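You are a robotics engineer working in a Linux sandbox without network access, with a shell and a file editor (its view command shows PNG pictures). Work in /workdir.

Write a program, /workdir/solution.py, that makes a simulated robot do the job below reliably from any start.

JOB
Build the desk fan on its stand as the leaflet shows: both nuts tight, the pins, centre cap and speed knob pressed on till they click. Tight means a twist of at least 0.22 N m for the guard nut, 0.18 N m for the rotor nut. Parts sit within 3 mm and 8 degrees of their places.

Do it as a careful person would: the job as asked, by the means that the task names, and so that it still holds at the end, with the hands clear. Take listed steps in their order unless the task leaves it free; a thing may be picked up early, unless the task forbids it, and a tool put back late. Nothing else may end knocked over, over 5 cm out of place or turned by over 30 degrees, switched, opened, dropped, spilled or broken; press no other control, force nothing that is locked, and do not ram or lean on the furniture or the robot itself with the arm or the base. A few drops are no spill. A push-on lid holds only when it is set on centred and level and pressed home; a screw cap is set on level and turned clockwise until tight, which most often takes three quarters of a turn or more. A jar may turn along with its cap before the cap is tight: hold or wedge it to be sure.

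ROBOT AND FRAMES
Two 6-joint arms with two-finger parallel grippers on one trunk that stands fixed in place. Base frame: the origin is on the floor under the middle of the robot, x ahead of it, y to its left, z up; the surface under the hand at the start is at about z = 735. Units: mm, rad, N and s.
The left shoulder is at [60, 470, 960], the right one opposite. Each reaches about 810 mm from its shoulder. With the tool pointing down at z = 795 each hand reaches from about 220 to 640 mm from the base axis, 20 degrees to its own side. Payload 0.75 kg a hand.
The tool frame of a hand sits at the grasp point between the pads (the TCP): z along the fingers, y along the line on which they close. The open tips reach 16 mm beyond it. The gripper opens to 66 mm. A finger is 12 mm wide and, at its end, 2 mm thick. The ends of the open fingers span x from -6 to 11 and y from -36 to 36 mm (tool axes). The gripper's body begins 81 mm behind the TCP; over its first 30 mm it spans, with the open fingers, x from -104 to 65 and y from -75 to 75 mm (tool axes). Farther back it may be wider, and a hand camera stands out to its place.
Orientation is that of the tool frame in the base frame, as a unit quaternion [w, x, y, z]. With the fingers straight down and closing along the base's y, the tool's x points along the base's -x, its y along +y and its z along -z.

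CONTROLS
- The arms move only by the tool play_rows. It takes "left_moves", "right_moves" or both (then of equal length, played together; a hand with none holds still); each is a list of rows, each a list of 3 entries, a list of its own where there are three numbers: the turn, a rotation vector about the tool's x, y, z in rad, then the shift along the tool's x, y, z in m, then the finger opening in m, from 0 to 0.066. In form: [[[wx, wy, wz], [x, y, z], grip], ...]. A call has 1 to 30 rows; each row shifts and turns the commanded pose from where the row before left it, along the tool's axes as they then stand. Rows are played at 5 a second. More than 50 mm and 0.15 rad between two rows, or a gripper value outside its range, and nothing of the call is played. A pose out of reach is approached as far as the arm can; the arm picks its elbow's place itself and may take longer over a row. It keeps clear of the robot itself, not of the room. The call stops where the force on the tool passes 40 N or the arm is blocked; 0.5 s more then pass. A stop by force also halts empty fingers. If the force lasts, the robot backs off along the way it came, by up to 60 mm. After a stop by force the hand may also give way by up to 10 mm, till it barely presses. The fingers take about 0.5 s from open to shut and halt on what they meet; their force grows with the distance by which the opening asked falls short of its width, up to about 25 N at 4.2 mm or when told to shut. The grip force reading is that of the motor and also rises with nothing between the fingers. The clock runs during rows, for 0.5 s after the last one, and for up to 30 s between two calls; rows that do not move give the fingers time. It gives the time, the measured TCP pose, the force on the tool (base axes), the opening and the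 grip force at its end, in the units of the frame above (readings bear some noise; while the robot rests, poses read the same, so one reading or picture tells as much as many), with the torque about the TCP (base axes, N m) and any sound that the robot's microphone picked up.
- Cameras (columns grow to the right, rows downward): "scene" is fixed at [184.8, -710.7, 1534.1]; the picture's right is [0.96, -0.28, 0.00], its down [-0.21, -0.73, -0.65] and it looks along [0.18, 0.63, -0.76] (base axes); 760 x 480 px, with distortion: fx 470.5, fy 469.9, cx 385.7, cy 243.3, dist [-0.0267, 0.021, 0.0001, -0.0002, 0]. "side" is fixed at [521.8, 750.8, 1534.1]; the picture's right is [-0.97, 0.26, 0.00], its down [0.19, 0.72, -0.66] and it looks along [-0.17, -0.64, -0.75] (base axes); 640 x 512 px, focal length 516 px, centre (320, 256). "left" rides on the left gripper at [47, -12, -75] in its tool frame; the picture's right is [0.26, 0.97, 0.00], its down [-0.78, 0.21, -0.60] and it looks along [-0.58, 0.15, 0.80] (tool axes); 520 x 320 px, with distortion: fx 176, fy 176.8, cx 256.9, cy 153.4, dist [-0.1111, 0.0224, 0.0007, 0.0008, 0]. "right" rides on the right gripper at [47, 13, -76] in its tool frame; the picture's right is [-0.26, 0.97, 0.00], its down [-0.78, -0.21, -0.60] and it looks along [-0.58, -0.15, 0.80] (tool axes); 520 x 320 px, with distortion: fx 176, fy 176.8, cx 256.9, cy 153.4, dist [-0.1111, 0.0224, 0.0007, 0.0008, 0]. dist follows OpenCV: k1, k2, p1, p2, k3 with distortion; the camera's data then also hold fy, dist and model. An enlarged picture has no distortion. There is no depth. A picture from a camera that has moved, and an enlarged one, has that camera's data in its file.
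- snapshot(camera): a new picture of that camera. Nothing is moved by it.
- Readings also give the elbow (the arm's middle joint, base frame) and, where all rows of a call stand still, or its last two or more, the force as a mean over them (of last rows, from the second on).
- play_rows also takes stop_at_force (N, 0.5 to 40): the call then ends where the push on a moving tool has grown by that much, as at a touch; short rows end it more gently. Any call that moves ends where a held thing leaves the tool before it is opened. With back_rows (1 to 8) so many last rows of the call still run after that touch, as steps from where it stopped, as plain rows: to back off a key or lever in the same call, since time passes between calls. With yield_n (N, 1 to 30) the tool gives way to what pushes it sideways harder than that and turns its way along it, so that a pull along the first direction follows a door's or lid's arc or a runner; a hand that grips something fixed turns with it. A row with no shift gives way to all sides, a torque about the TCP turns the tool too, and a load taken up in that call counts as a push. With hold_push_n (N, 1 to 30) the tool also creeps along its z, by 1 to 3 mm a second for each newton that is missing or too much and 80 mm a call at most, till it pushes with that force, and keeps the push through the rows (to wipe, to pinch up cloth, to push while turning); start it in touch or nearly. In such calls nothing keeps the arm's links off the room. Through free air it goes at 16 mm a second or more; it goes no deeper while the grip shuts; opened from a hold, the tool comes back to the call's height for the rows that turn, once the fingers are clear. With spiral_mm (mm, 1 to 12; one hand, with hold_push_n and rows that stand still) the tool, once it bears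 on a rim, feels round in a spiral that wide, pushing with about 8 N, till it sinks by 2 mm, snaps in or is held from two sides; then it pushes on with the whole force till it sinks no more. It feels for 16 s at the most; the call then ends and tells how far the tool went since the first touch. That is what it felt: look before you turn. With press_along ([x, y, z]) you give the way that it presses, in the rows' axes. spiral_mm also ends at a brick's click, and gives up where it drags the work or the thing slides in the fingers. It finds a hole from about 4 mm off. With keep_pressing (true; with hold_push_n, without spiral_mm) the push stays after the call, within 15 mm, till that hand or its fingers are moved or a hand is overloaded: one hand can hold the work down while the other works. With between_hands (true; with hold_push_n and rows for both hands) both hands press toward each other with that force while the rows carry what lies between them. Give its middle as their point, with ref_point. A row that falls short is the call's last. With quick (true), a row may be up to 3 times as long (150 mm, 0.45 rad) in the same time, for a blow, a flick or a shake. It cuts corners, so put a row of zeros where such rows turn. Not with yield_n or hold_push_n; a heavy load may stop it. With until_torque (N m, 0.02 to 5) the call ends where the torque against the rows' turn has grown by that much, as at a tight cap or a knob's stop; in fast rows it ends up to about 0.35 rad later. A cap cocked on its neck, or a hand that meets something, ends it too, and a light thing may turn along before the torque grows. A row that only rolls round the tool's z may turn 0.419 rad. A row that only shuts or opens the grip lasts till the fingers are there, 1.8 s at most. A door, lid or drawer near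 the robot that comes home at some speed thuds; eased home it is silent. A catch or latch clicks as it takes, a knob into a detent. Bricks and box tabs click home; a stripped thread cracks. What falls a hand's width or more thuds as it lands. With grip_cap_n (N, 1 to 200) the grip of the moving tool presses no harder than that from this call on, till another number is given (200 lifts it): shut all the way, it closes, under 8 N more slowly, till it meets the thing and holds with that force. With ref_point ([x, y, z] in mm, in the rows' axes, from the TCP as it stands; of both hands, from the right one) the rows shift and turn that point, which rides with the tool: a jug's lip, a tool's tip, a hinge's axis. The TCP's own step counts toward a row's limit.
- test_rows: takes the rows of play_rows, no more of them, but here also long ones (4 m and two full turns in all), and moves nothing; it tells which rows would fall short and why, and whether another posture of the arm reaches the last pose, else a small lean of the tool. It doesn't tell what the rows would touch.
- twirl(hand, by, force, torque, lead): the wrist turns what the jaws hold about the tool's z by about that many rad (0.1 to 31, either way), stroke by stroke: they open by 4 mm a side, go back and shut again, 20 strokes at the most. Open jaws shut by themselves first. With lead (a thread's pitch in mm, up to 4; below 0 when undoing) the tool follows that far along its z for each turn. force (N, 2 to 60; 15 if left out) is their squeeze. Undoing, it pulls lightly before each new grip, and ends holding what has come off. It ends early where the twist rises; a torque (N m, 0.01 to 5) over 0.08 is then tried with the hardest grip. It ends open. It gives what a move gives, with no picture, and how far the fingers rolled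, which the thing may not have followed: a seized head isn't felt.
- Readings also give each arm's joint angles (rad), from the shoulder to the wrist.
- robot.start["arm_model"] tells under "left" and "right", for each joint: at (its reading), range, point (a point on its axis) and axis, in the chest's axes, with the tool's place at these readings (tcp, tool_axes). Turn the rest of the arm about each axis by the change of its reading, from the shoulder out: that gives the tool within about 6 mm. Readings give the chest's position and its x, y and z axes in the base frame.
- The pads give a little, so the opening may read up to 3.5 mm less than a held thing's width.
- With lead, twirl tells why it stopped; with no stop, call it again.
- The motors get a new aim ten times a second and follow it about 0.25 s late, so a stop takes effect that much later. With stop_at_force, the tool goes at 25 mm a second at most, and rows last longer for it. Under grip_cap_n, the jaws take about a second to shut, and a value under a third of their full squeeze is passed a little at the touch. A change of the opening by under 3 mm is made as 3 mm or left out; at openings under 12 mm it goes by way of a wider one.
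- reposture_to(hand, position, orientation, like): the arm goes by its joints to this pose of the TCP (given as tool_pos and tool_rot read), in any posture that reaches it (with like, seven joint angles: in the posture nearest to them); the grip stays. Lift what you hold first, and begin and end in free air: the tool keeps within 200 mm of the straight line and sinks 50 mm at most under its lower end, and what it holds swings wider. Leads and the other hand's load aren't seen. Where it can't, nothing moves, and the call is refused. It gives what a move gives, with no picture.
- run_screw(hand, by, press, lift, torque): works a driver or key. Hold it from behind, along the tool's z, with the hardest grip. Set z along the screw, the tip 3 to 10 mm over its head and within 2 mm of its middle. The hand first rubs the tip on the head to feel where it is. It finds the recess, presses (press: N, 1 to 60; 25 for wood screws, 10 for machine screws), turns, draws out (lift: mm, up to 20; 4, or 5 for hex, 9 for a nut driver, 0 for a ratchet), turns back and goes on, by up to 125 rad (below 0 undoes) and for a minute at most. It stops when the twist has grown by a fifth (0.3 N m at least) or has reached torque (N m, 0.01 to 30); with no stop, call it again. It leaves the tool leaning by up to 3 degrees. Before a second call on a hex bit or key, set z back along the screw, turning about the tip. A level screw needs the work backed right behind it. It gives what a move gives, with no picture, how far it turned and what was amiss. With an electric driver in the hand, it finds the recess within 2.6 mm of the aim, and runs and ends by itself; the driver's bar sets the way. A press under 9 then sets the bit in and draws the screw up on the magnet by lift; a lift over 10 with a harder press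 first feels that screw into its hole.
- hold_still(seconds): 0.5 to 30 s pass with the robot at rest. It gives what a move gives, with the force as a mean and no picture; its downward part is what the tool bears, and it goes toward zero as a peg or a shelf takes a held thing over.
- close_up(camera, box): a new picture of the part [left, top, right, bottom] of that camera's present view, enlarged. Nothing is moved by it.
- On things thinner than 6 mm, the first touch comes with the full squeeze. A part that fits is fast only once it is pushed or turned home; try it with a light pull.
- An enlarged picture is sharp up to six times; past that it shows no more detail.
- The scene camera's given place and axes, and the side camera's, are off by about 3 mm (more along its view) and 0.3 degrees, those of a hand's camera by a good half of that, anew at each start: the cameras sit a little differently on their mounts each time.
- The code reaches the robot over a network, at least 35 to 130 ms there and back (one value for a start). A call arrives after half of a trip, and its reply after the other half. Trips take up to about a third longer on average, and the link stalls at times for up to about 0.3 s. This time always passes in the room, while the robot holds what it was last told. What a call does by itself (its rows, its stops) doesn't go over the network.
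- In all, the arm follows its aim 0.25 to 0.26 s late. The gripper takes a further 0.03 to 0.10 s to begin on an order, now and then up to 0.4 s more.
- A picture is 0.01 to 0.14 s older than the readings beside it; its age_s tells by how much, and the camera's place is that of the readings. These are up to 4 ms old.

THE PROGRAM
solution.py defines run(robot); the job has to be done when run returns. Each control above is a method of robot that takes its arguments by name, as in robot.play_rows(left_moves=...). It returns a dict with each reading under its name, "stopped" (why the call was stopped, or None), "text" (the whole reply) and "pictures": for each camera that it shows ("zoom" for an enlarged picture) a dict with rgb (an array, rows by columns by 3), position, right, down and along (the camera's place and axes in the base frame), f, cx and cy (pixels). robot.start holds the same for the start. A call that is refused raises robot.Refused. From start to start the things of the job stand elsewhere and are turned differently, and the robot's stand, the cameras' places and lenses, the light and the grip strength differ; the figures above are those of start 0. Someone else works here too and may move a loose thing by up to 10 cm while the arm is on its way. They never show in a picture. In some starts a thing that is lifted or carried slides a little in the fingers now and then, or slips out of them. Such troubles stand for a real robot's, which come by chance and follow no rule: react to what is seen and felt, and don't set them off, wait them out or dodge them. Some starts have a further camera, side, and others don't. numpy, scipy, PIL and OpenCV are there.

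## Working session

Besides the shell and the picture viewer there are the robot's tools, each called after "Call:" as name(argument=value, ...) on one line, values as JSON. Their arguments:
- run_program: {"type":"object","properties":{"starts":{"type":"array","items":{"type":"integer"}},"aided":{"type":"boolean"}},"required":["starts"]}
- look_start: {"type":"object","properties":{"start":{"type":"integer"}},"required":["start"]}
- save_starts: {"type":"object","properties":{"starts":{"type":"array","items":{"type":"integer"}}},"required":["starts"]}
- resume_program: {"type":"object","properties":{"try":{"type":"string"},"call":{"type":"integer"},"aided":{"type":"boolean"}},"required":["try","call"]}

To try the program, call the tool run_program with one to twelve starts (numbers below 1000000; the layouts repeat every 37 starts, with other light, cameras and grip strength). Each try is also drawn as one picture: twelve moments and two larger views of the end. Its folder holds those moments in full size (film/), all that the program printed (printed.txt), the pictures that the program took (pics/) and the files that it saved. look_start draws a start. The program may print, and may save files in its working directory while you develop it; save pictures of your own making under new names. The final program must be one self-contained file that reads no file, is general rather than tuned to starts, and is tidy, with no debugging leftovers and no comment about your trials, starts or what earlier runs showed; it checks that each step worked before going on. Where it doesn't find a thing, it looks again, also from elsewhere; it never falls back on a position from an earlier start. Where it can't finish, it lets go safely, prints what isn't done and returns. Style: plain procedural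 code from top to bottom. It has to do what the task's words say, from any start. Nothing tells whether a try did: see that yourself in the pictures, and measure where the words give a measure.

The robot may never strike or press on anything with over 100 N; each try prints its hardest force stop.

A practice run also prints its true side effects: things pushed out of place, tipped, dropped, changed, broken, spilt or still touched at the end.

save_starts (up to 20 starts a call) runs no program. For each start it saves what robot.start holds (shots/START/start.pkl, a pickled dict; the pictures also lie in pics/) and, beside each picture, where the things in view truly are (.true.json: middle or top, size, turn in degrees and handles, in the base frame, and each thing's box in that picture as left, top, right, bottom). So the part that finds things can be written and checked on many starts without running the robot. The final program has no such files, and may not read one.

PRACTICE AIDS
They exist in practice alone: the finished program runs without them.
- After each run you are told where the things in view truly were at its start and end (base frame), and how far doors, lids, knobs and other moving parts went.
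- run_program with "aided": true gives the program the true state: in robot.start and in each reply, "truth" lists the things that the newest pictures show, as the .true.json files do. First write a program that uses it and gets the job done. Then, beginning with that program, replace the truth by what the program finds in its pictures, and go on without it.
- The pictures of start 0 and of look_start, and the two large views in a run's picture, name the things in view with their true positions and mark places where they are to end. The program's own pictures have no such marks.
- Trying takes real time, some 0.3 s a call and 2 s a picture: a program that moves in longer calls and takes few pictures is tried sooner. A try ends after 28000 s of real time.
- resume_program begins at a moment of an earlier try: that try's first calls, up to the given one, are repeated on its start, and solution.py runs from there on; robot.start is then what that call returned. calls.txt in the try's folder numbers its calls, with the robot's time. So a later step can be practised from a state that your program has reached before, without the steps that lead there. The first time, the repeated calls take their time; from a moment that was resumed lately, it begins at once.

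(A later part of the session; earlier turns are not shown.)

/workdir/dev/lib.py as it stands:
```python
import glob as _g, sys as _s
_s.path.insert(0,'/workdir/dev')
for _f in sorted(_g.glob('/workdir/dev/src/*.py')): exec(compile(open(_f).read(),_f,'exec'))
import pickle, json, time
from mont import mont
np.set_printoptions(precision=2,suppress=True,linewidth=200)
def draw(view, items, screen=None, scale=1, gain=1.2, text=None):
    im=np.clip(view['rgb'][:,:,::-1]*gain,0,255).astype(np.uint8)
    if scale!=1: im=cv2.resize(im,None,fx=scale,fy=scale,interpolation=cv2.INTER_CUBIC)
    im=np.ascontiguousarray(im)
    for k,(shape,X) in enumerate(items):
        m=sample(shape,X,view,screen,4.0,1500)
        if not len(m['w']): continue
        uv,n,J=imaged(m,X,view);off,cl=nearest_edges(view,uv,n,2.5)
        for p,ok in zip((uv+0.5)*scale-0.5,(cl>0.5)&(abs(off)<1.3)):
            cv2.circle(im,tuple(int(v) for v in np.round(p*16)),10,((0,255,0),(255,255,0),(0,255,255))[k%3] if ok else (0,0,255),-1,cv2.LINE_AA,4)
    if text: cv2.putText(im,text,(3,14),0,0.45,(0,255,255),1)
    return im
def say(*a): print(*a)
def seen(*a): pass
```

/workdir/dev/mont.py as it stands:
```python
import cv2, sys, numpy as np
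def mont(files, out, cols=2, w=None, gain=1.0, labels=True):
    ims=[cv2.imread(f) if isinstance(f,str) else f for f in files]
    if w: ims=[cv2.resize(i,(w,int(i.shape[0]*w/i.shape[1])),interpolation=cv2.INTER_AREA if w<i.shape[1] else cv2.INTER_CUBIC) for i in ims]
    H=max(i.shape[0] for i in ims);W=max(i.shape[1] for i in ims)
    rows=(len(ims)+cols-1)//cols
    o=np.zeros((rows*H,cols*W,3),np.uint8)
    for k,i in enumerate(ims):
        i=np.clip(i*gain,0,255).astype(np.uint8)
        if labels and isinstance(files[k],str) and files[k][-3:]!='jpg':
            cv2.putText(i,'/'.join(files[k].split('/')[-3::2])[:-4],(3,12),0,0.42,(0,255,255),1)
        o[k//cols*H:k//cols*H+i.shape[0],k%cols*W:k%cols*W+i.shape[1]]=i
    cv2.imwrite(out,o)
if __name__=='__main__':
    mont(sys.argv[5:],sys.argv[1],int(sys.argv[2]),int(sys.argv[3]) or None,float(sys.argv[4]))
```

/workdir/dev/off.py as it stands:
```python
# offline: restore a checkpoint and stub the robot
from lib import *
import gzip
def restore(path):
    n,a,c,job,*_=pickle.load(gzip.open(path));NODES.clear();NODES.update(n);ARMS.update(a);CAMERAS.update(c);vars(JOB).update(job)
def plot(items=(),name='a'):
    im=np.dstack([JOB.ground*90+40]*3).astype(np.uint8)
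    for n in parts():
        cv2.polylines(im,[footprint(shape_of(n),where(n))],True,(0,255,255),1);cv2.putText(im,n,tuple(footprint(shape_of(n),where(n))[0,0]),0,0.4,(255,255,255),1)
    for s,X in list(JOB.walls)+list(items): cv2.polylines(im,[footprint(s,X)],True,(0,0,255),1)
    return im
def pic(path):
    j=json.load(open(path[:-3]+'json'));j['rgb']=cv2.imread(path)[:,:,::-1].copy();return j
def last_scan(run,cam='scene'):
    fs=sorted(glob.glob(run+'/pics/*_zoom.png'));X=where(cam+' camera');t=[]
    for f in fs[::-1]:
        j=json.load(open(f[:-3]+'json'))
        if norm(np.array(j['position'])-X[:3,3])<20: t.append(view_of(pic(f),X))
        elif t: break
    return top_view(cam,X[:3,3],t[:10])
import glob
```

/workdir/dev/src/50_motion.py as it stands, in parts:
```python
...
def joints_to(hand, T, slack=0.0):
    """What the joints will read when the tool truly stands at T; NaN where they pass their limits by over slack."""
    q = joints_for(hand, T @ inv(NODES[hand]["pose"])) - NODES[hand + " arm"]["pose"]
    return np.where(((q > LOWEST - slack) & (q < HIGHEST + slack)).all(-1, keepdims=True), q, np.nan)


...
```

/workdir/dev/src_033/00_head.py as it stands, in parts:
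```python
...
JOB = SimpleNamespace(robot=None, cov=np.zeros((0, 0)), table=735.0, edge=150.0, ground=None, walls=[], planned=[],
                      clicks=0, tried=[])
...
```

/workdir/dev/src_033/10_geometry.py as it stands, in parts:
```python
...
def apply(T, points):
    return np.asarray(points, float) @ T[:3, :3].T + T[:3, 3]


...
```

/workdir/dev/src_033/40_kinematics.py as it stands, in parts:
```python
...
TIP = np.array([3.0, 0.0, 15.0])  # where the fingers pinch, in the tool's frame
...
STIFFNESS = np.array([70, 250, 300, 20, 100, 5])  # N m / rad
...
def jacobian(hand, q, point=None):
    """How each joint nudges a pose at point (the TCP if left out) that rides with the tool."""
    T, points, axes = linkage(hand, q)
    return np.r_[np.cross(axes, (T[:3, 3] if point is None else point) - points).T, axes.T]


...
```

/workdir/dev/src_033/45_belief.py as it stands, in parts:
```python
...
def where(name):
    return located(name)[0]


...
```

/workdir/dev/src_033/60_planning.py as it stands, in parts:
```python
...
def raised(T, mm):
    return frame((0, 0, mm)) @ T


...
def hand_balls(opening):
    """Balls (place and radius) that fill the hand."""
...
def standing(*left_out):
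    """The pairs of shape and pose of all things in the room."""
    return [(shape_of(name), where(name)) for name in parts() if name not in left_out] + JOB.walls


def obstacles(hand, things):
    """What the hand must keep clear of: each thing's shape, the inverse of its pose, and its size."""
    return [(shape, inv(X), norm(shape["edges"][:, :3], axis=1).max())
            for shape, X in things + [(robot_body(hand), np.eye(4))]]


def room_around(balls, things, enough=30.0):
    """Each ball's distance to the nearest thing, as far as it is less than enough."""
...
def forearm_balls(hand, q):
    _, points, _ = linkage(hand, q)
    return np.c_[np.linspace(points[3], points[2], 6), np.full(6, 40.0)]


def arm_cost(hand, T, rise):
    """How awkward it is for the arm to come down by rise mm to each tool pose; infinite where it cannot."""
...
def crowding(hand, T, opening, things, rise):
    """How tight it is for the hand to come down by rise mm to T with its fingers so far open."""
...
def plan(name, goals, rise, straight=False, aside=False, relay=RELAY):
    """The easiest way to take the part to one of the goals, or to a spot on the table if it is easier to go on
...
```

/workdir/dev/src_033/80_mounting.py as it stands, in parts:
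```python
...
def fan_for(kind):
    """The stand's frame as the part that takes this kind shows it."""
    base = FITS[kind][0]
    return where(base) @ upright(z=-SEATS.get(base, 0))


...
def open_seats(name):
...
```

```bash
cd /workdir; W=130 N=8 dev/T 033 | grep -v SITE; W=130 N=8 dev/T 031 | grep -v SITE; grep -h "thud\|fell" runs/028_start4[13]/log.txt runs/026_start1/log.txt | cut -c1-200
```

```text
## 033_start0 1303.0 c1545 end; real 2606 The fan is built.
 [stand ] 36.6 c66 ASIDE blade 3 left cost 2.19 [503. 429. 735.]
 [stand ] 65.2 c84 ASIDE guard nut left cost 2.21 [600. 411. 735.]
 [rear guard] 183.5 c182 ASIDE spacer left cost 1.72 [475. 111. 735.]
 [pin 3] 1117.9 c1336 SEARCH pin 3 right 0.8532674884495477 64.0 [-1.05 0.31 -0.62 -0. -0. 0. ]
 [pin 4] 1222.5 c1431 SEARCH pin 4 left 0.5983489385332726 78.0 [ 0.07 10.72 -0.44 0. -0. -3.13]
## 033_start1 1571.7 c1715 end; real 3069 The fan is built.
 [stand ] 40.4 c66 ASIDE hub left cost 1.78 [425. 336. 735.]
 [stand ] 66.7 c81 ASIDE guard nut left cost 1.76 [475. 411. 735.]
 [stand ] 87.1 c100 ASIDE blade 2 left cost 1.96 [546. 457. 735.]
 [stand ] 112.0 c123 ASIDE spacer left cost 1.98 [475. 511. 735.]
 [stand ] 144.5 c144 ASIDE rear guard left cost inf [367. 140. 830.]
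 [blade 3] 685.8 c750 < play_rows stopped in row 2 (right hand): the force on the tool passed its limit at 40 N (the readings are 
 [pin 1] 1196.7 c1302 SEARCH pin 1 right 0.7828680360398549 66.0 [ 0.22 0.55 -0.42 0. -0. -0. ]
## 033_start115 1424.0 c1651 end; real 3014 The fan is built.
 [stand ] 38.6 c65 ASIDE blade 4 left cost 1.98 [521. 164. 735.]
 [stand ] 66.4 c80 ASIDE spacer left cost 1.80 [425. 236. 735.]
 [rear guard] 148.4 c156 ASIDE guard nut left cost 2.31 [499. 285. 735.]
 [rear guard] 171.3 c172 ASIDE cover left cost 1.70 [425. 336. 735.]
 [blade 4] 656.0 c780 SEARCH blade 4 left 0.18546647750238673 242.30865786510145 [ 5.44 71.88 1.89 -0. 0. 2.54]
 [blade 4] 656.0 c780 TROUBLE the blade 4 is not where it was
 [pin 1] 1057.0 c1253 SEARCH pin 1 right 0.9188332076501236 72.0 [-0.02 -0.33 -0.99 -0. -0. -0. ]
## 033_start116 1438.7 c1594 end; real 2862 The fan is built.
 [stand ] 38.4 c66 ASIDE guard nut left cost 1.85 [375. 311. 735.]
 [stand ] 66.8 c82 ASIDE blade 4 right cost 2.39 [ 597. -348. 735.]
 [stand ] 91.5 c99 ASIDE pin 4 right cost 4.96 [ 376. -216. 741.]
 [stand ] 101.3 c102 SEARCH pin 4 right 0.8224922675672607 70.0 [-0.11 0.17 -0.37 0. 0. -0. ]
 [pin 2] 1115.4 c1264 SEARCH pin 2 right 0.90194489972359 68.0 [ 0.2 0.67 -0.6 0. -0. 0. ]
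 [pin 3] 1184.0 c1342 SEARCH pin 3 right 0.8964890434601526 73.0 [-0.03 -0.03 -0.15 0. -0. -0. ]
## 033_start117 1556.9 c1665 end; real 2990 The fan is built.
 [stand ] 41.0 c64 ASIDE hub left cost 1.93 [450. 261. 735.]
 [stand ] 68.2 c80 ASIDE blade 4 left cost 2.20 [581. 257. 735.]
 [stand ] 91.2 c100 ASIDE knob left cost 1.64 [525. 211. 735.]
 [rear guard] 182.4 c182 ASIDE blade 1 left cost 2.73 [543. 234. 735.]
 [pin 1] 1153.1 c1239 SEARCH pin 1 right 0.8625795919400988 67.0 [-0.42 0.86 -0.63 0. 0. 0. ]
 [pin 2] 1219.7 c1315 SEARCH pin 2 right 0.8938267617189453 70.0 [ 0.67 0.38 -1.29 -0. 0. -0. ]
 [pin 3] 1275.5 c1374 SEARCH pin 3 right 0.8828535947776129 70.0 [ 0.33 -0. -0.58 -0. 0. -0. ]
## 033_start18 1487.9 c1694 end; real 2860 Stopped because the pin 4 is not where it was. Not done: pin 4, cap.
 [stand ] 38.5 c63 ASIDE blade 2 left cost 2.23 [529. 237. 735.]
 [stand ] 64.1 c79 ASIDE blade 4 left cost 2.93 [591. 285. 735.]
 [stand ] 83.0 c96 ASIDE knob right cost 2.09 [ 451. -115. 735.]
 [stand ] 107.2 c113 ASIDE blade 3 left cost 3.60 [475. 297. 735.]
 [rear guard] 197.6 c196 ASIDE guard nut left cost 2.83 [425. 511. 735.]
 [rear guard] 254.0 c246 TROUBLE the rear guard is not in the hand as it should be
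 [pin 2] 1159.0 c1358 SEARCH pin 2 right 0.8726911414763896 67.0 [-0.29 0.38 -0.44 0. 0. 0. ]
## 033_start19 1194.0 c1338 end; real 2220 Stopped because no room to put the pin 1 down. Not done: pin 1, pin 2, pin 3, pin 4, cap.
 [stand ] 41.4 c66 ASIDE hub left cost 1.91 [425. 436. 735.]
 [stand ] 72.3 c84 ASIDE cap left cost 1.83 [500. 486. 735.]
 [stand ] 95.0 c102 ASIDE spacer left cost 2.08 [575. 485. 735.]
 [rear guard] 193.2 c185 ASIDE blade 3 left cost 2.21 [621. 531. 735.]
 [pin 1] 1155.7 c1305 < play_rows stopped in row 5 (right hand): the force on the tool passed its limit at 40 N (the readings are 
 [pin 1] 1155.7 c1305 TROUBLE the right arm was stopped: stopped in row 5 (right hand): the force on the tool passed its limit at 
 [pin 1] 1182.0 c1328 < play_rows stopped in row 5 (left hand): the force on the tool passed its limit at 40 N (the readings are f
## 033_start2 1410.5 c1670 end; real 2813 The fan is built.
 [stand ] 40.2 c66 ASIDE blade 3 left cost 1.99 [522. 491. 735.]
 [stand ] 50.8 c69 SEARCH blade 3 left 0.07786448801146513 105.5477272147525 [ 8.79 -15.9 0.07 0. 0. 1.3 ]
 [stand ] 50.8 c69 TROUBLE the blade 3 is not where it was
 [stand ] 60.2 c104 ASIDE cover left cost 1.88 [550. 486. 735.]
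 [stand ] 87.7 c120 ASIDE blade 3 left cost 2.40 [392. 357. 735.]
 [pin 1] 1018.5 c1227 SEARCH pin 1 right 0.8311044184850411 69.0 [ 0.23 -0.19 -0.29 -0. -0. -0. ]
## 033_start3 1675.9 c1901 end; real 3234 The fan is built.
 [stand ] 39.5 c66 ASIDE guard nut left cost 1.86 [500. 411. 735.]
 [stand ] 68.0 c83 ASIDE blade 3 left cost 2.46 [401. 268. 735.]
 [stand ] 86.1 c97 ASIDE hub left cost 2.03 [575. 461. 735.]
 [blade 2] 648.2 c719 TROUBLE the blade 2 is not in the hand as it should be
 [blade 2] 710.8 c801 TROUBLE the blade 2 is not in the hand as it should be
 [blade 2] 778.4 c877 TROUBLE the blade 2 is not in the hand as it should be
 [pin 3] 1435.3 c1645 SEARCH pin 3 right 0.8781270001332078 71.0 [ 0.08 0.08 -0.19 0. -0. -0. ]
## 033_start49 1739.1 c1709 end; real 3288 The fan is built.
 [stand ] 42.0 c76 ASIDE blade 1 right cost 1.95 [ 369. -238. 735.]
 [stand ] 76.0 c92 ASIDE blade 2 left cost 2.41 [579. 410. 735.]
 [stand ] 100.2 c109 ASIDE pin 3 right cost 5.16 [ 425. -341. 741.]
 [stand ] 130.0 c124 ASIDE guard nut right cost 3.69 [ 475. -364. 735.]
 [rear guard] 240.8 c209 ASIDE blade 1 right cost 2.09 [ 393. -238. 735.]
 [pin 3] 1455.0 c1455 SEARCH pin 3 right 0.8687536871974838 67.0 [ 0.35 -0.93 -0.72 -0. -0. 0. ]
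 [pin 4] 1553.3 c1540 < play_rows stopped in row 1 (right hand): the force on the tool passed its limit at 40 N (the readings are 
## 033_start7 1640.8 c1837 end; real 3232 The fan is built.
 [stand ] 40.6 c65 ASIDE spacer right cost 1.78 [ 376. -315. 735.]
 [stand ] 67.8 c79 ASIDE blade 1 right cost 2.11 [ 598. -300. 735.]
 [rear guard] 167.4 c169 ASIDE pin 1 right cost 4.70 [ 325. -264. 741.]
 [rear guard] 174.3 c172 SEARCH pin 1 right 0.8114080959239334 70.0 [ 0.06 -0.03 -0.13 0. 0. 0. ]
 [rear guard] 188.2 c184 ASIDE hub right cost 7.75 [ 575. -189. 735.]
 [rear guard] 265.0 c254 TROUBLE the rear guard is not in the hand as it should be
 [blade 3] 749.4 c841 SEARCH blade 3 right 0.20633502430761122 284.015764646288 [11.23 -2.76 1.51 -0. -0. 1.12]
## 033_start9 1544.5 c1723 end; real 3195 The fan is built.
 [stand ] 39.3 c65 ASIDE cap left cost 1.73 [400. 311. 735.]
 [stand ] 50.8 c68 SEARCH cap left 0.34318132478573976 77.74873734152916 [ 13.8 -40.15 -0.35 0. 0. -0. ]
 [stand ] 50.8 c68 TROUBLE the cap is not where it was
 [stand ] 59.9 c102 ASIDE cap left cost 1.80 [401. 310. 735.]
 [stand ] 86.5 c118 ASIDE guard nut left cost 1.94 [525. 436. 735.]
 [stand ] 105.9 c134 ASIDE blade 2 left cost 2.59 [599. 447. 735.]
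## 031_start11 1605.3 c1755 end; real 3665 The fan is built.
 [stand ] 39.5 c64 ASIDE blade 4 left cost 2.11 [480. 231. 735.]
 [stand ] 65.2 c78 ASIDE blade 3 left cost 2.11 [575. 248. 735.]
 [stand ] 67.6 c81 SEARCH blade 3 left 0.10959004819972737 229.37972567696693 [-0.08 -0.29 0.08 0. -0. -0. ]
 [stand ] 67.6 c81 TROUBLE the blade 3 is not where it was
 [stand ] 77.3 c115 ASIDE blade 3 left cost 2.77 [588. 285. 735.]
 [stand ] 111.7 c133 ASIDE pin 1 left cost 7.67 [326. 211. 741.]
## 031_start13 1483.1 c1628 end; real 3218 The fan is built.
 [rear guard] 129.3 c162 ASIDE pin 4 right cost 4.78 [399. -41. 741.]
 [rear guard] 146.1 c166 SEARCH pin 4 right 0.7828724038818676 70.0 [-0.05 -0.19 -0.43 -0. -0. -0. ]
 [rear guard] 165.3 c180 ASIDE blade 4 left cost 5.43 [619. 488. 735.]
 [pin 1] 1036.5 c1191 SEARCH pin 1 right 0.8617174365362347 67.0 [ 0.68 0.1 -0.51 -0. 0. -0. ]
 [pin 2] 1117.5 c1275 SEARCH pin 2 right 0.8096189061137454 70.0 [ 0.01 -0.06 -0.16 -0. -0. -0. ]
 [pin 2] 1141.4 c1290 SEARCH pin 2 right 0.8630174556666609 69.0 [ 0.51 -0.09 -0.19 0. 0. 0. ]
 [pin 3] 1217.5 c1369 SEARCH pin 3 right 0.8532935496568207 70.0 [ 0.15 -0.34 -0.79 0. 0. 0. ]
## 031_start15 1504.6 c1631 end; real 3186 The fan is built.
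 [stand ] 44.8 c66 ASIDE spacer left cost 1.73 [475. 386. 735.]
 [stand ] 76.0 c83 ASIDE hub left cost 2.00 [525. 436. 735.]
 [stand ] 97.3 c101 ASIDE rear guard left cost 2.14 [650. 311. 735.]
 [rear guard] 209.2 c186 ASIDE blade 3 left cost 2.23 [329. 42. 735.]
 [pin 2] 1238.3 c1326 SEARCH pin 2 right 0.7793131427838068 72.0 [ 0.1 0.16 -0.28 -0. 0. -0. ]
 [pin 2] 1267.3 c1342 SEARCH pin 2 left 0.8031381992165827 67.0 [ 1.5 -0.7 -1.38 -0. -0. 0. ]
 [pin 3] 1327.5 c1415 SEARCH pin 3 left 0.8443886517844109 66.0 [ 1.58 0.75 -1.09 0. 0. 0.01]
## 031_start16 1656.7 c1719 end; real 3606 The fan is built.
 [stand ] 42.1 c66 ASIDE blade 4 left cost 2.37 [488. 434. 735.]
 [stand ] 78.2 c85 ASIDE blade 1 right cost 2.38 [ 604. -344. 735.]
 [stand ] 105.3 c104 ASIDE pin 4 right cost 5.02 [ 399. -165. 741.]
 [stand ] 120.6 c107 SEARCH pin 4 right 0.7905858629458494 71.0 [ 0.29 -0.08 -0.45 -0. -0. 0. ]
 [stand ] 136.9 c119 ASIDE spacer left cost 1.99 [325. 185. 735.]
 [hub ] 554.4 c511 SEARCH hub left 0.16167925572028505 354.4889003621322 [-13.55 12.67 0.22 0. 0. 0.19]
 [hub ] 554.4 c511 TROUBLE the hub is not where it was
## 031_start47 1654.1 c1741 end; real 3544 The fan is built.
 [stand ] 40.4 c65 ASIDE hub right cost 2.01 [ 525. -240. 735.]
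 [stand ] 71.6 c82 ASIDE blade 4 right cost 2.55 [ 573. -227. 735.]
 [stand ] 91.8 c99 < play_rows stopped in row 1 (right hand): the force on the tool passed its limit at 40 N (the readings are fro
 [stand ] 93.0 c101 ASIDE blade 2 right cost 4.07 [ 598. -151. 735.]
 [stand ] 122.3 c123 ASIDE guard nut right cost 4.88 [ 350. -291. 735.]
 [knob ] 219.5 c166 SEARCH knob left 0.2236436859294735 28.0 [ -8.03 -40.58 0.77 0. -0. -0. ]
 [knob ] 219.5 c166 TROUBLE the knob is not where it was
## 031_start49 1893.0 c1858 end; real 3930 The fan is built.
 [stand ] 42.5 c76 ASIDE blade 1 right cost 1.94 [ 369. -238. 735.]
 [stand ] 76.5 c91 ASIDE blade 2 left cost 2.41 [579. 410. 735.]
 [stand ] 99.6 c106 ASIDE pin 3 right cost 4.96 [ 425. -340. 741.]
 [stand ] 129.6 c122 ASIDE guard nut right cost 3.67 [ 476. -365. 735.]
 [blade 1] 699.8 c665 TROUBLE the blade 1 does not sit right
 [pin 1] 1377.4 c1387 SEARCH pin 1 right 0.8560421040923785 71.0 [ 0.28 0.14 -0.62 0. -0. -0. ]
 [pin 1] 1402.4 c1402 SEARCH pin 1 right 0.8587688432339203 68.0 [ 0.47 0.9 -0.9 0. -0. 0. ]
## 031_start51 1543.1 c1651 end; real 3445 The fan is built.
 [stand ] 38.2 c66 ASIDE hub right cost 2.14 [ 501. -440. 735.]
 [stand ] 70.6 c84 ASIDE pin 3 right cost 7.64 [ 250. -190. 741.]
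 [stand ] 95.4 c98 ASIDE guard nut right cost 2.70 [ 626. -365. 735.]
 [pin 3] 1291.8 c1388 SEARCH pin 3 right 0.8678863642106514 67.0 [-0.67 0.5 -0.61 -0. -0. 0. ]
 [pin 4] 1403.9 c1485 SEARCH pin 4 left 0.11387058169434004 89.0 [ 9.98 23.64 -0.43 -0. 0. 2.61]
 [pin 4] 1403.9 c1485 TROUBLE the pin 4 is not where it was
 [pin 4] 1432.0 c1510 SEARCH pin 4 left 0.8616164974280606 58.0 [ 0.02 0.26 0.07 0. 0. -0.01]
## 031_start54 1634.6 c1724 end; real 3546 The fan is built.
 [stand ] 39.0 c66 ASIDE blade 2 left cost 2.00 [290. 185. 735.]
 [stand ] 66.3 c81 ASIDE blade 1 right cost 1.92 [ 383. -268. 735.]
 [stand ] 86.5 c96 ASIDE blade 4 left cost 2.19 [457. 482. 735.]
 [pin 1] 1104.3 c1244 SEARCH pin 1 right 0.8373794776403564 70.0 [ 0.36 0.25 -0.46 0. -0. -0. ]
 [pin 1] 1132.5 c1261 SEARCH pin 1 right 0.8736033702575171 67.0 [ 0.83 -0.26 -0.76 0. 0. -0. ]
 [pin 2] 1227.6 c1347 < play_rows stopped in row 1 (right hand): the force on the tool passed its limit at 45 N (the readings are 
 [pin 2] 1227.6 c1347 TROUBLE the right arm was stopped: stopped in row 1 (right hand): the force on the tool passed its limit at 
## 031_start78 1803.3 c1959 end; real 4246 The fan is built.
 [stand ] 39.8 c75 ASIDE spacer left cost 1.95 [475. 161. 735.]
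 [stand ] 71.0 c89 ASIDE blade 3 left cost 2.01 [447. 240. 735.]
 [rear guard] 161.0 c169 ASIDE pin 4 right cost 6.63 [ 524. -390. 741.]
 [rear guard] 193.4 c185 ASIDE guard nut left cost 1.82 [425. 361. 735.]
 [cover ] 855.2 c967 TROUBLE out of the left arm's reach
 [pin 1] 1230.2 c1385 SEARCH pin 1 right 0.8438846471390696 69.0 [ 0.24 -0.82 -0.93 -0. -0. 0. ]
 [pin 3] 1371.1 c1544 SEARCH pin 3 right 0.8436356461943662 68.0 [-1.29 0.61 -1.79 0. 0. 0. ]
## 031_start79 1690.0 c1832 end; real 3803 The fan is built.
 [stand ] 55.3 c84 ASIDE guard nut left cost 1.88 [375. 311. 735.]
 [stand ] 79.0 c99 ASIDE pin 3 right cost 4.95 [ 377. -215. 741.]
 [stand ] 90.0 c103 SEARCH pin 3 right 0.8183794090657643 71.0 [-0.12 0.06 -0.28 0. 0. -0. ]
 [stand ] 110.1 c121 ASIDE blade 4 right cost 2.42 [ 598. -347. 735.]
 [rear guard] 240.3 c215 SEARCH rear guard left 0.2572573600160791 573.6908374767671 [24.72 -1.26 -0.23 -0.01 -0. 0.37]
 [rear guard] 240.3 c215 TROUBLE the rear guard is not where it was
 [rotor nut] 1006.3 c1142 SEARCH stand scene 0.8557102039065833 701.4181965228413 [35.74 -4.73 -0.22 0. -0. 0.5 ]
## 031_start8 1527.1 c1637 end; real 3339 The fan is built.
 [stand ] 44.1 c65 ASIDE rotor nut left cost 1.93 [425. 436. 735.]
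 [stand ] 72.0 c79 ASIDE guard nut left cost 2.40 [475. 311. 735.]
 [stand ] 89.9 c94 ASIDE hub left cost 2.49 [500. 486. 735.]
 [pin 2] 1236.5 c1319 SEARCH pin 2 right 0.8198867999819478 70.0 [ 0.32 0.04 0.41 -0. 0. 0. ]
 [pin 2] 1265.9 c1336 SEARCH pin 2 left 0.8528319019246418 67.0 [-0.18 0.08 -0.09 0. 0. -0.01]
 [pin 3] 1338.5 c1414 SEARCH pin 3 left 0.8188159973047382 68.0 [ 0.06 -0.37 -0.25 -0. -0. 0. ]
## 031_start80 1395.7 c1615 end; real 3232 Stopped because no way to bring the pin 4 to its place. Not done: pin 4, cap.
 [stand ] 38.0 c64 ASIDE hub left cost 1.95 [450. 261. 735.]
 [stand ] 50.3 c67 SEARCH hub left 0.1907408051479801 140.0912571814446 [-27.87 -60.23 1.22 0. -0. 0.31]
 [stand ] 50.3 c67 TROUBLE the hub is not where it was
 [stand ] 59.2 c101 ASIDE blade 4 left cost 2.21 [390. 457. 735.]
 [stand ] 87.1 c115 ASIDE hub left cost 1.84 [450. 261. 735.]
 [stand ] 103.9 c129 ASIDE knob left cost 1.65 [525. 210. 735.]
```

```bash
cd /workdir; for d in runs/03[13]_start*; do awk -v d=$(basename $d) '/=====/{s=$4" "$5} /TROUBLE|passed its limit/{print d,"["s"]",$0}' $d/log.txt | grep -v "not where it was" | sed 's/; the commanded pose.*//; s/  */ /g; s/the force on the tool passed its limit/F/; s/(the readings.*//' | cut -c1-140; done; grep -h -B12 "TROUBLE the rear guard is not in the hand" runs/033_start18/log.txt runs/033_start7/log.txt | cut -c1-170; grep -h -B4 "TROUBLE the blade 2 is not in the hand" runs/033_start3/log.txt | cut -c1-170
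```

```text
031_start47 [stand ] 91.8 c99 < play_rows stopped in row 1 (right hand): F at 40 N 
031_start47 [rear guard] 344.2 c300 TROUBLE the rear guard is not in the hand as it should be
031_start49 [blade 1] 699.8 c665 TROUBLE the blade 1 does not sit right
031_start49 [pin 4] 1610.7 c1589 TROUBLE the fingers did not close on the pin 4
031_start54 [pin 2] 1227.6 c1347 < play_rows stopped in row 1 (right hand): F at 45 N 
031_start54 [pin 2] 1227.6 c1347 TROUBLE the right arm was stopped: stopped in row 1 (right hand): F at 45 N 
031_start78 [cover ] 855.2 c967 TROUBLE out of the left arm's reach
031_start78 [pin 3] 1458.2 c1650 TROUBLE the pin 3 did not click
031_start79 [rotor nut] 1006.3 c1151 TROUBLE the left hand is far from where it should be
031_start80 [pin 4] 1334.7 c1559 TROUBLE no way to bring the pin 4 to its place
031_start80 [pin 4] 1348.8 c1571 TROUBLE no way to bring the pin 4 to its place
031_start80 [pin 4] 1357.9 c1581 TROUBLE no way to bring the pin 4 to its place
031_start80 [pin 4] 1366.5 c1591 TROUBLE no way to bring the pin 4 to its place
031_start80 [pin 4] 1375.7 c1601 TROUBLE no way to bring the pin 4 to its place
031_start80 [pin 4] 1386.0 c1611 TROUBLE no way to bring the pin 4 to its place
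033_start1 [blade 3] 685.8 c750 < play_rows stopped in row 2 (right hand): F at 40 N 
033_start18 [rear guard] 254.0 c246 TROUBLE the rear guard is not in the hand as it should be
033_start18 [pin 4] 1340.2 c1551 TROUBLE the right arm was stopped: stopped in row 30 (right hand): the held thing left the tool
033_start19 [pin 1] 1155.7 c1305 < play_rows stopped in row 5 (right hand): F at 40 N 
033_start19 [pin 1] 1155.7 c1305 TROUBLE the right arm was stopped: stopped in row 5 (right hand): F at 40 N 
033_start19 [pin 1] 1182.0 c1328 < play_rows stopped in row 5 (left hand): F at 40 N 
033_start19 [pin 1] 1182.0 c1328 TROUBLE the left arm was stopped: stopped in row 5 (left hand): F at 40 N 
033_start19 [pin 1] 1184.3 c1330 TROUBLE no room to put the pin 1 down
033_start19 [pin 1] 1186.7 c1332 TROUBLE no room to put the pin 1 down
033_start19 [pin 1] 1189.1 c1334 TROUBLE no room to put the pin 1 down
033_start19 [pin 1] 1191.6 c1336 TROUBLE no room to put the pin 1 down
033_start3 [blade 2] 648.2 c719 TROUBLE the blade 2 is not in the hand as it should be
033_start3 [blade 2] 710.8 c801 TROUBLE the blade 2 is not in the hand as it should be
033_start3 [blade 2] 778.4 c877 TROUBLE the blade 2 is not in the hand as it should be
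033_start49 [pin 4] 1553.3 c1540 < play_rows stopped in row 1 (right hand): F at 40 N 
033_start49 [pin 4] 1553.3 c1540 TROUBLE the right arm was stopped: stopped in row 1 (right hand): F at 40 N 
033_start7 [rear guard] 265.0 c254 TROUBLE the rear guard is not in the hand as it should be
033_start7 [front guard] 1209.2 c1359 TROUBLE the right arm was stopped: stopped in row 12 (right hand): the held thing left the tool
 243.8 c229   see 091 left rear guard m0.94 n586 s0  [ 0.   0.1 -0.3] [ 0.1  0.  -0. ]
 243.8 c230   see 092 scene stand m0.82 n476 s0  [-0.2  0.8 -0.8] [ 0.1  0.  -0. ]
 243.8 c231   see 093 side stand m0.81 n520 s1  [ 0.4  0.4 -0.8] [ 0.  -0.1 -0. ]
 243.8 c232   see 094 left stand m0.71 n541 s1  [ 0.4 -0.2  0. ] [ 0.1 -0.1  0.1]
 243.8 c233   see 095 scene rear guard m0.92 n730 s1  [ 0.   0.2 -0.8] [ 0.2 -0.1  0.1]
 243.8 c234   see 096 side rear guard m0.94 n725 s3  [-0.6 -0.3  0.5] [ 0.1 -0.1  0. ]
 243.8 c235   see 097 left rear guard m0.92 n671 s0  [0.  0.1 0. ] [-0.  -0.1 -0. ]
 247.1 c237   see 098 left rear guard m0.92 n580 s0  [ 0.   0.1 -0. ] [ 0. -0. -0.]
 247.1 c238   see 099 left stand m0.76 n609 s1  [-0.3 -0.5 -0. ] [-0.2  0.  -0.1]
 252.5 c244 lined up True rear guard rel [ 0.32  0.17 99.13] [-0.1 -0.  -0.2]
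 254.0 c245 pushed rear guard rel [ 2.5   4.   87.61] [0.3 0.3 0.1]
 254.0 c246   see 100 left rear guard m0.51 n525 s14 BAD [-2.1  0.1  8.5] [-1.7 -2.9 -0.7]
 254.0 c246 TROUBLE the rear guard is not in the hand as it should be
--
 247.4 c232   see 095 left rear guard m0.90 n585 s0  [-0.1  0.1  0.2] [-0.1  0.  -0.1]
 247.4 c233   see 096 left stand m0.78 n497 s0  [ 0.2 -0.2 -0.4] [-0.  -0.1  0. ]
 252.8 c239 lined up False rear guard rel [ -0.01   1.86 100.74] [-0.2  0.1  0.6]
 254.7 c240 pushed rear guard rel [ 1.38  0.18 92.05] [ 0.  -0.2  0.1]
 254.7 c241   see 097 left rear guard m0.91 n538 s16  [-1.4 -1.3  4.3] [-1.9  0.  -0.7]
 254.7 c242   see 098 left stand m0.81 n621 s0  [ 0.1 -0.2 -0.2] [ 0.  -0.1 -0.1]
 254.7 c242 load rear guard rel [-0.58  0.47 97.41] [-1.7  0.4 -0.5] [0.75 2.81 1.8 ]
 257.6 c245   see 099 left rear guard m0.88 n549 s3  [ 1.5  0.5 -4.2] [1.3 0.1 0.5]
 257.6 c246   see 100 left stand m0.72 n600 s0  [ 0.2 -0.2  0. ] [-0.1 -0.1 -0.1]
 263.2 c252 lined up True rear guard rel [-0.63  0.17 98.37] [ 1.6 -0.  -0. ]
 265.0 c253 pushed rear guard rel [ 2.6   2.52 88.88] [0.9 0.3 0.4]
 265.0 c254   see 101 left rear guard m0.91 n559 s59 BAD [-2.5 -3.2  9.7] [-4.7  0.4 -1.1]
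 265.0 c254 TROUBLE the rear guard is not in the hand as it should be
 635.4 c717 bear 4 [ -7.9 -11.3  15.9] [ 0.27  0.37 -0.39]
 648.2 c718   < play_rows stopped in row 5 (right hand): it sank and bears again, or is held from two sides; the commanded pose is now the measured one ['the right tool w
 648.2 c718 spiral blade 2 rel [-15.06  -1.67 123.55] [   3.9   -0.7 -179.1]
 648.2 c719   see 389 right blade 2 m0.68 n18 s6 BAD [0.1 0.3 1.5] [ 2.2 -0.4 -0.2]
 648.2 c719 TROUBLE the blade 2 is not in the hand as it should be
--
 707.5 c799 bear 4 [-3.5 -3.3  5.6] [-1.8  -1.51 -0.23]
 710.8 c800   < play_rows stopped in row 5 (right hand): it sank and bears again, or is held from two sides; the commanded pose is now the measured one ['the right tool w
 710.8 c800 spiral blade 2 rel [-12.6   -2.07 124.02] [   3.    -0.1 -178.2]
 710.8 c801   see 440 right blade 2 m0.76 n22 s1 BAD [ 0.  -0.2  0.2] [ 1.   0.  -0.3]
 710.8 c801 TROUBLE the blade 2 is not in the hand as it should be
--
 765.2 c875 bear 4 [1.6 2.1 9. ] [-0.02 -0.05 -0.39]
 778.4 c876   < play_rows stopped in row 5 (right hand): it sank and bears again, or is held from two sides; the commanded pose is now the measured one ['the right tool w
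 778.4 c876 spiral blade 2 rel [-14.02  -0.8  123.56] [   1.7   -1.3 -178.1]
 778.4 c877   see 491 right blade 2 m0.96 n16 s5 BAD [0.1 0.4 1.2] [ 1.8 -0.4 -0.1]
 778.4 c877 TROUBLE the blade 2 is not in the hand as it should be
```

```bash
cd /workdir; f(){ grep -v "  see " runs/$1/log.txt | grep -B$2 -A$3 -m1 "passed its limit" | cut -c1-175; echo; }; f 033_start49 9 12; f 033_start1 8 8; f 031_start54 8 10
```

```text
1499.1 c1513 PLAN press right cost 0.01 0.0
1515.5 c1521 down [-0.24 -0.44  0.3 ]
1516.7 c1522 bear 7 [-0.6 -0.9  8.4] [-0.06 -0.08  0.11]
1517.8 c1523   < play_rows None ['heard: snap']
1517.8 c1523 bear 11 [-1.  -3.4  9.9] [-0.43 -0.84 -3.75]
1520.7 c1534 DONE pin 3 rel [ 70.23 -70.61 144.52] [  -4.1   -4.  -164. ] [ 0.56 -0.76  3.95] [True, True, True]
1520.7 c1534 CHECKPOINT pin 3 real 2864
1520.7 c1534 ===== pin 4
1520.7 c1534 PLAN pin 4 right cost 11.99 False [ 475. -216.  741.] tilt [18. 18.]
1553.3 c1540   < play_rows stopped in row 1 (right hand): the force on the tool passed its limit at 40 N (the readings are from after the stop); the commanded pose is now the 
1553.3 c1540 TROUBLE the right arm was stopped: stopped in row 1 (right hand): the force on the tool passed its limit at 40 N (the readings are from after the stop); the comma
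1562.5 c1553 GONE []
1562.5 c1553 PLAN pin 4 right cost 12.38 False [ 475. -389.  741.] tilt [28. 28.]
1592.8 c1556 SEARCH pin 4 right 0.7797346909976342 88.0 [ 0.06 -0.01 -0.49  0.   -0.    0.  ]
1598.2 c1560 grip pin 4 24.6 [-0.69  0.19  1.42]
1608.5 c1568 PLAN pin 4 right cost 4.61 True [378. -32. 884.] tilt [45. 45.]
1619.8 c1571 SEARCH pin 4 right 0.8239695572581359 64.0 [ 0.03 -0.84 -0.6  -0.   -0.   -0.  ]
1626.1 c1576 grip pin 4 11.3 [-1.21  0.33  0.61]
1644.8 c1605 lined up True pin 4 rel [-70.7  -71.05 161.46] [ -0.2   0.1 -15.2]
1646.8 c1606 pushed pin 4 rel [-71.65 -70.96 154.12] [ -0.4   0.1 -15.2]
1646.8 c1609 load pin 4 rel [-71.2  -70.43 153.73] [ -0.2   0.6 -15.6] [0.41 8.55 0.7 ]
1649.4 c1610 down pin 4 rel [-71.2  -70.66 150.19] [ -0.2  -0.3 -15.4]

 651.5 c712 pushed blade 2 rel [ -0.26 -17.6  132.9 ] [ -0.1   0.1 -89.4]
 651.5 c716 load blade 2 rel [ -0.09 -17.5  132.86] [ -0.1   0.1 -89.5] [0.39 8.03 0.26]
 654.0 c717 down blade 2 rel [ -0.42 -16.99 124.16] [ -0.3   0.2 -89.5]
 657.6 c732 DONE blade 2 rel [ -0.59 -16.71 125.13] [  1.8   1.2 -90.3] [0.84 0.3  2.21] [True, True, True]
 657.6 c732 CHECKPOINT blade 2 real 1095
 657.6 c732 ===== blade 3
 657.6 c732 PLAN blade 3 right cost 3.34 False [412. -92. 735.] tilt [0. 0.]
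 674.0 c741 grip blade 3 10.1 [0.05 0.57 0.59]
 685.8 c750   < play_rows stopped in row 2 (right hand): the force on the tool passed its limit at 40 N (the readings are from after the stop); the commanded pose is now the m
 687.0 c752 PLAN blade 3 left cost 1.28 True [330. 156. 860.] tilt [28. 28.]
 702.9 c762 grip blade 3 10.1 [-0.13 -0.05  1.07]
 720.8 c799 lined up True blade 3 rel [ 17.14   0.22 141.01] [-0.2 -0.2 -0.1]
 722.4 c800 pushed blade 3 rel [ 12.84   0.65 138.02] [0.  1.  0.1]
 723.4 c801 bear 4 [-2.5  0.  11.4] [ 0.11 -0.18  0.01]
 740.1 c802   < play_rows None ['the left tool went since the first touch: [0.0, 0.7, -4.7]']
 742.4 c803 spiral blade 3 rel [ 13.34  -0.15 133.69] [0.  1.1 0.9]
 742.4 c807 load blade 3 rel [ 17.96   0.05 135.4 ] [ -0.1 -12.2   0.9] [ 1.06 10.59 12.28]

1183.9 c1327 bear 11 [-0.7 -1.5 14.6] [ 0.9  -2.01 -0.83]
1185.1 c1328 bear 15 [ 1.1  2.5 20.1] [ 0.37 -2.93 -2.32]
1186.3 c1329   < play_rows None ['heard: snap']
1186.3 c1329 bear 19 [-2.2 -1.4 21.2] [-0.4  -2.44 -5.21]
1189.6 c1340 DONE pin 1 rel [ 71.54 -71.56 145.15] [  0.5   1.8 118.6] [ 1.09 -0.35  1.51] [True, False, True]
1189.6 c1340 CHECKPOINT pin 1 real 2560
1189.6 c1340 ===== pin 2
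1189.6 c1340 PLAN pin 2 right cost 12.01 False [ 376. -264.  741.] tilt [18. 18.]
1227.6 c1347   < play_rows stopped in row 1 (right hand): the force on the tool passed its limit at 45 N (the readings are from after the stop); the commanded pose is now the 
1227.6 c1347 TROUBLE the right arm was stopped: stopped in row 1 (right hand): the force on the tool passed its limit at 45 N (the readings are from after the stop); the comma
1237.6 c1361 GONE []
1237.6 c1361 MISSING []
1237.6 c1361 PLAN pin 2 right cost 12.70 False [ 426. -266.  741.] tilt [14. 14.]
1267.9 c1364 SEARCH pin 2 right 0.8721093425121367 73.0 [-0.19  0.39 -0.89 -0.   -0.    0.  ]
1274.6 c1370 grip pin 2 11.3 [-1.12 -0.68 -0.18]
1285.4 c1378 PLAN pin 2 right cost 3.12 True [240. -67. 881.] tilt [36. 55.]
1303.9 c1390 grip pin 2 11.3 [ 0.37  0.22 -1.09]
1322.0 c1421 lined up True pin 2 rel [-69.79 -70.17 162.17] [ 0.3 -0.1 29.9]
1323.8 c1422 pushed pin 2 rel [-69.51 -70.68 155.21] [-0.4 -0.2 30. ]
```

```bash
cd /workdir; ls runs/033_start49 | grep -v "^v\|^ck" ; sed -n '1533,1543p' runs/033_start49/calls.txt | cut -c1-420; grep -A6 "c1534 PLAN pin 4" runs/033_start49/log.txt | cut -c1-400; grep -A4 "c1340 PLAN pin 2" runs/031_start54/log.txt | cut -c1-400;  sed -n '1340,1349p' runs/031_start54/calls.txt | cut -c1-420
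```

```text
calls.txt
film
film.png
log.txt
pics
printed.txt
solution.py
state.pkl
1533 1523.4 s close_up
1534 1523.7 s close_up
1535 1548.7 s play_rows
1536 1548.8 s close_up
1537 1550.5 s play_rows
1538 1550.7 s close_up
1539 1552.0 s play_rows
1540 1553.3 s play_rows
1541 1554.3 s play_rows
1542 1555.8 s play_rows
1543 1556.8 s play_rows
1520.7 c1534 PLAN pin 4 right cost 11.99 False [ 475. -216.  741.] tilt [18. 18.]
1548.7 c1536   see 859 right pin 4 m0.91 n81 s1  [-0.9  0.1  0.3] [ 3.   0.6 -0.8]
1550.5 c1538   see 860 right pin 4 m0.91 n80 s2  [ 0.   0.2 -0.1] [-0.9  1.5 -0.5]
1553.3 c1540   < play_rows stopped in row 1 (right hand): the force on the tool passed its limit at 40 N (the readings are from after the stop); the commanded pose is now the measured one []
1553.3 c1540 TROUBLE the right arm was stopped: stopped in row 1 (right hand): the force on the tool passed its limit at 40 N (the readings are from after the stop); the commanded pose is now the measured one
1562.5 c1547   see 861 scene stand m0.78 n296 s1  [-0.9  3.3  2.4] [-0.1  0.  -0.2]
1562.5 c1548   see 862 side stand m0.87 n253 s4  [-1.3 -2.2 -2.9] [-0.2  0.1  0.1]
1189.6 c1340 PLAN pin 2 right cost 12.01 False [ 376. -264.  741.] tilt [18. 18.]
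1222.7 c1342   see 758 right pin 2 m0.95 n95 s2  [0.1 0.7 1.6] [ 4.2 -6.   0.2]
1224.5 c1344   see 759 right pin 2 m0.90 n96 s1  [-0.2  0.2  0.4] [-2.8  4.1 -0. ]
1227.6 c1347   < play_rows stopped in row 1 (right hand): the force on the tool passed its limit at 45 N (the readings are from after the stop); the commanded pose is now the measured one []
1227.6 c1347 TROUBLE the right arm was stopped: stopped in row 1 (right hand): the force on the tool passed its limit at 45 N (the readings are from after the stop); the commanded pose is now the measured one
1340 1192.0 s close_up
1341 1222.7 s play_rows
1342 1222.8 s close_up
1343 1224.5 s play_rows
1344 1224.5 s close_up
1345 1225.8 s play_rows
1346 1226.6 s play_rows
1347 1227.6 s play_rows
1348 1228.6 s play_rows
1349 1230.4 s play_rows
```

```bash
cd /workdir/dev; export OMP_NUM_THREADS=1; cat > /tmp/a.py <<'E'
import sys;sys.path.insert(0,'/workdir/dev')
from off import *
np.set_printoptions(precision=2,suppress=True,linewidth=200)
for run,ck,name in (('033_start49','pin_3','pin 4'),('031_start54','pin_1','pin 2')):
    restore(f'/workdir/runs/{run}/ck_{ck}.pkl.gz');JOB.tried=[]
    print(where(name)[:3,3],where(name)[:3,2],where('stand')[:3,3],JOB.edge)
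    kind='pin';seats=open_seats(name)
    way=plan(name,raised(fan_for(kind)@seats,4),31.5)
    T=where(name)@way['grip'];q=joints_to(way['hand'],T)
    print(way['hand'],way['cost'],q,T[:3,3],T[:3,2],arm_cost(way['hand'],T,35),crowding(way['hand'],T,way['opening'],obstacles(way['hand'],standing()),35))
    J=jacobian(way['hand'],q,apply(T,TIP))[:3]/1000;C=J@np.diag(1/STIFFNESS)@J.T*1000;print('mm/N',np.diag(C))
E
python /tmp/a.py; cd ..; python dev/mont.py view/a.png 2 500 1.0 runs/033_start49/v859.jpg runs/033_start49/v860.jpg runs/031_start54/v758.jpg runs/031_start54/v759.jpg
```

```text
[ 227.39 -368.89  741.45] [0.78 0.62 0.  ] [288.98 -77.57 735.13] 200
right 11.988582557849012 [ 0.58  0.35  2.4  -0.05  0.73 -0.03] [ 238.71 -359.84  752.57] [-0.24 -0.19 -0.95] 0.19991813505888775 5.1900383159234105
mm/N [1.46 1.54 0.22]
[ 228.45 -330.64  741.45] [-0.56  0.83  0.  ] [290.18  18.26 734.95] 197
right 11.700922867734475 [0.67 0.38 2.35 0.01 0.74 0.04] [ 235.23 -327.31  752.57] [-0.26 -0.17 -0.95] 0.20157519340580987 5.1901749806243815
mm/N [1.5  1.6  0.25]
```

View /workdir/view/a.png

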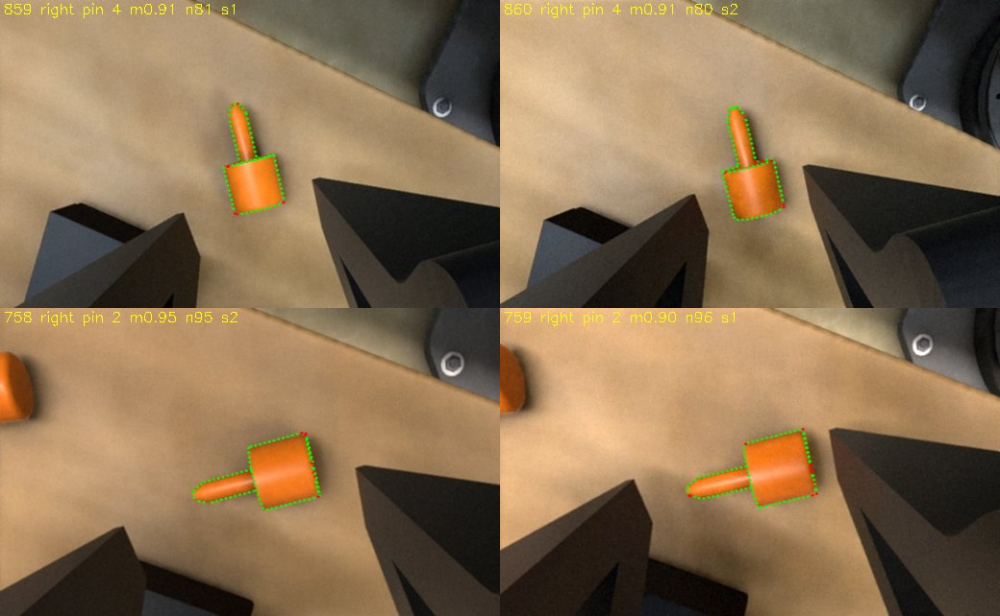

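```bash
cd /workdir/dev; export OMP_NUM_THREADS=1; cat >> /tmp/a.py <<'E'
    balls=hand_balls(way['opening']);loc=balls.copy();wanted=np.clip(2+0.12*(15-balls[:,2]),2,14);balls[:,:3]=apply(T,balls[:,:3])
    for nm,th in (('robot',obstacles(way['hand'],[])),('things',obstacles(way['hand'],standing())[:-1])):
        r=room_around(balls,th);k=np.argsort(r/wanted)[:3];print(nm,[(loc[i].tolist(),round(r[i],1),balls[i,:3].round().tolist()) for i in k])
    r=balls[:,2]-balls[:,3]-JOB.table+2*(balls[:,3]<2.5);k=np.argsort(r/wanted)[:3];print('table',[(loc[i].tolist(),round(r[i],1)) for i in k])
    print('fore',room_around(forearm_balls(way['hand'],q),obstacles(way['hand'],standing())))
E
python /tmp/a.py; cat body.py | head -40; ls ../runs/033_start49/pics | wc -l; cat ../runs/033_start49/printed.txt
```

```text
[ 227.39 -368.89  741.45] [0.78 0.62 0.  ] [288.98 -77.57 735.13] 200
right 11.988582557849012 [ 0.58  0.35  2.4  -0.05  0.73 -0.03] [ 238.71 -359.84  752.57] [-0.24 -0.19 -0.95] 0.19991813505888775 5.1900383159234105
mm/N [1.46 1.54 0.22]
robot [([16.0, 60.0, -97.0, 17.0], np.float64(13.8), [213.0, -304.0, 850.0]), ([50.0, 12.0, -84.0, 16.0], np.float64(16.3), [214.0, -364.0, 848.0]), ([0.0, 0.0, -135.0, 42.0], np.float64(30.0), [271.0, -334.0, 881.0])]
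things [([-5.0, -19.3, -9.0, 4.7], np.float64(1.4), [257.0, -370.0, 760.0]), ([-3.0, -16.8, 1.0, 3.0], np.float64(1.8), [251.0, -371.0, 751.0]), ([2.0, -19.3, -9.0, 4.7], np.float64(3.6), [251.0, -374.0, 762.0])]
table [([0.0, -13.5, 15.0, 1.0], np.float64(4.3)), ([0.0, 13.5, 15.0, 1.0], np.float64(4.3)), ([3.75, 13.5, 15.0, 1.0], np.float64(5.5))]
fore [30. 30. 30. 30. 30. 30.]
[ 228.45 -330.64  741.45] [-0.56  0.83  0.  ] [290.18  18.26 734.95] 197
right 11.700922867734475 [0.67 0.38 2.35 0.01 0.74 0.04] [ 235.23 -327.31  752.57] [-0.26 -0.17 -0.95] 0.20157519340580987 5.1901749806243815
mm/N [1.5  1.6  0.25]
robot [([50.0, 12.0, -84.0, 16.0], np.float64(12.6), [211.0, -329.0, 848.0]), ([16.0, 60.0, -97.0, 17.0], np.float64(15.2), [214.0, -269.0, 850.0]), ([50.0, -12.0, -84.0, 16.0], np.float64(25.9), [224.0, -349.0, 848.0])]
things [([-5.0, -25.3, -9.0, 4.7], np.float64(1.4), [256.0, -344.0, 760.0]), ([-3.0, -22.8, 1.0, 3.0], np.float64(1.9), [250.0, -345.0, 751.0]), ([2.0, -25.3, -9.0, 4.7], np.float64(3.6), [250.0, -348.0, 762.0])]
table [([0.0, -19.5, 15.0, 1.0], np.float64(4.3)), ([0.0, 19.5, 15.0, 1.0], np.float64(4.3)), ([3.75, 19.5, 15.0, 1.0], np.float64(5.5))]
fore [30. 30. 30. 30. 30. 30.]
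import sys,os,re;sys.path.insert(0,'/workdir/dev')
from lib import *
from collections import Counter
D=pickle.load(open('/workdir/runs/022_start7/k.pkl','rb'))
OK,BAD,c=[],[],Counter()
for h,P,t in D:
    m=re.search(r"\(row (\d+): ([^;]*);",t)
    if not m: c['ok']+=1;OK+=[(h,T) for T in P[1:]];continue
    k=int(m[1])-1;c[m[2],k>1]+=1
    if k>1:
        OK+=[(h,T) for T in P[1:k]]
        if 'body' in m[2]: BAD.append((h,P[k]))
if __name__=='__main__':
    print(c)
    im=np.full((500,1300,3),255,np.uint8)
    for lst,col in ((OK[::6],(0,200,0)),(BAD,(0,0,255))):
      for h,T in lst:
        b=hand_balls(40);p=apply(T,b[:,:3]);k=np.argmin(p[:,0]-b[:,3]+1.0*np.maximum(p[:,2]-b[:,3]-760,0))
        cv2.circle(im,(int(650+apply(T,TIP)[1]),int(apply(T,TIP)[0])),2,col,-1)
    cv2.imwrite('view/a.png',im)
    for lst in (OK,BAD):
        r=[]
        for h,T in lst:
            b=hand_balls(40);b[:,:3]=apply(T,b[:,:3]);r.append(room_around(b,obstacles(h,[]),200).min())
        print(np.percentile(r,[0,1,5,25,50,75,90,95,99,100]).round())
2014
The fan is built.
```

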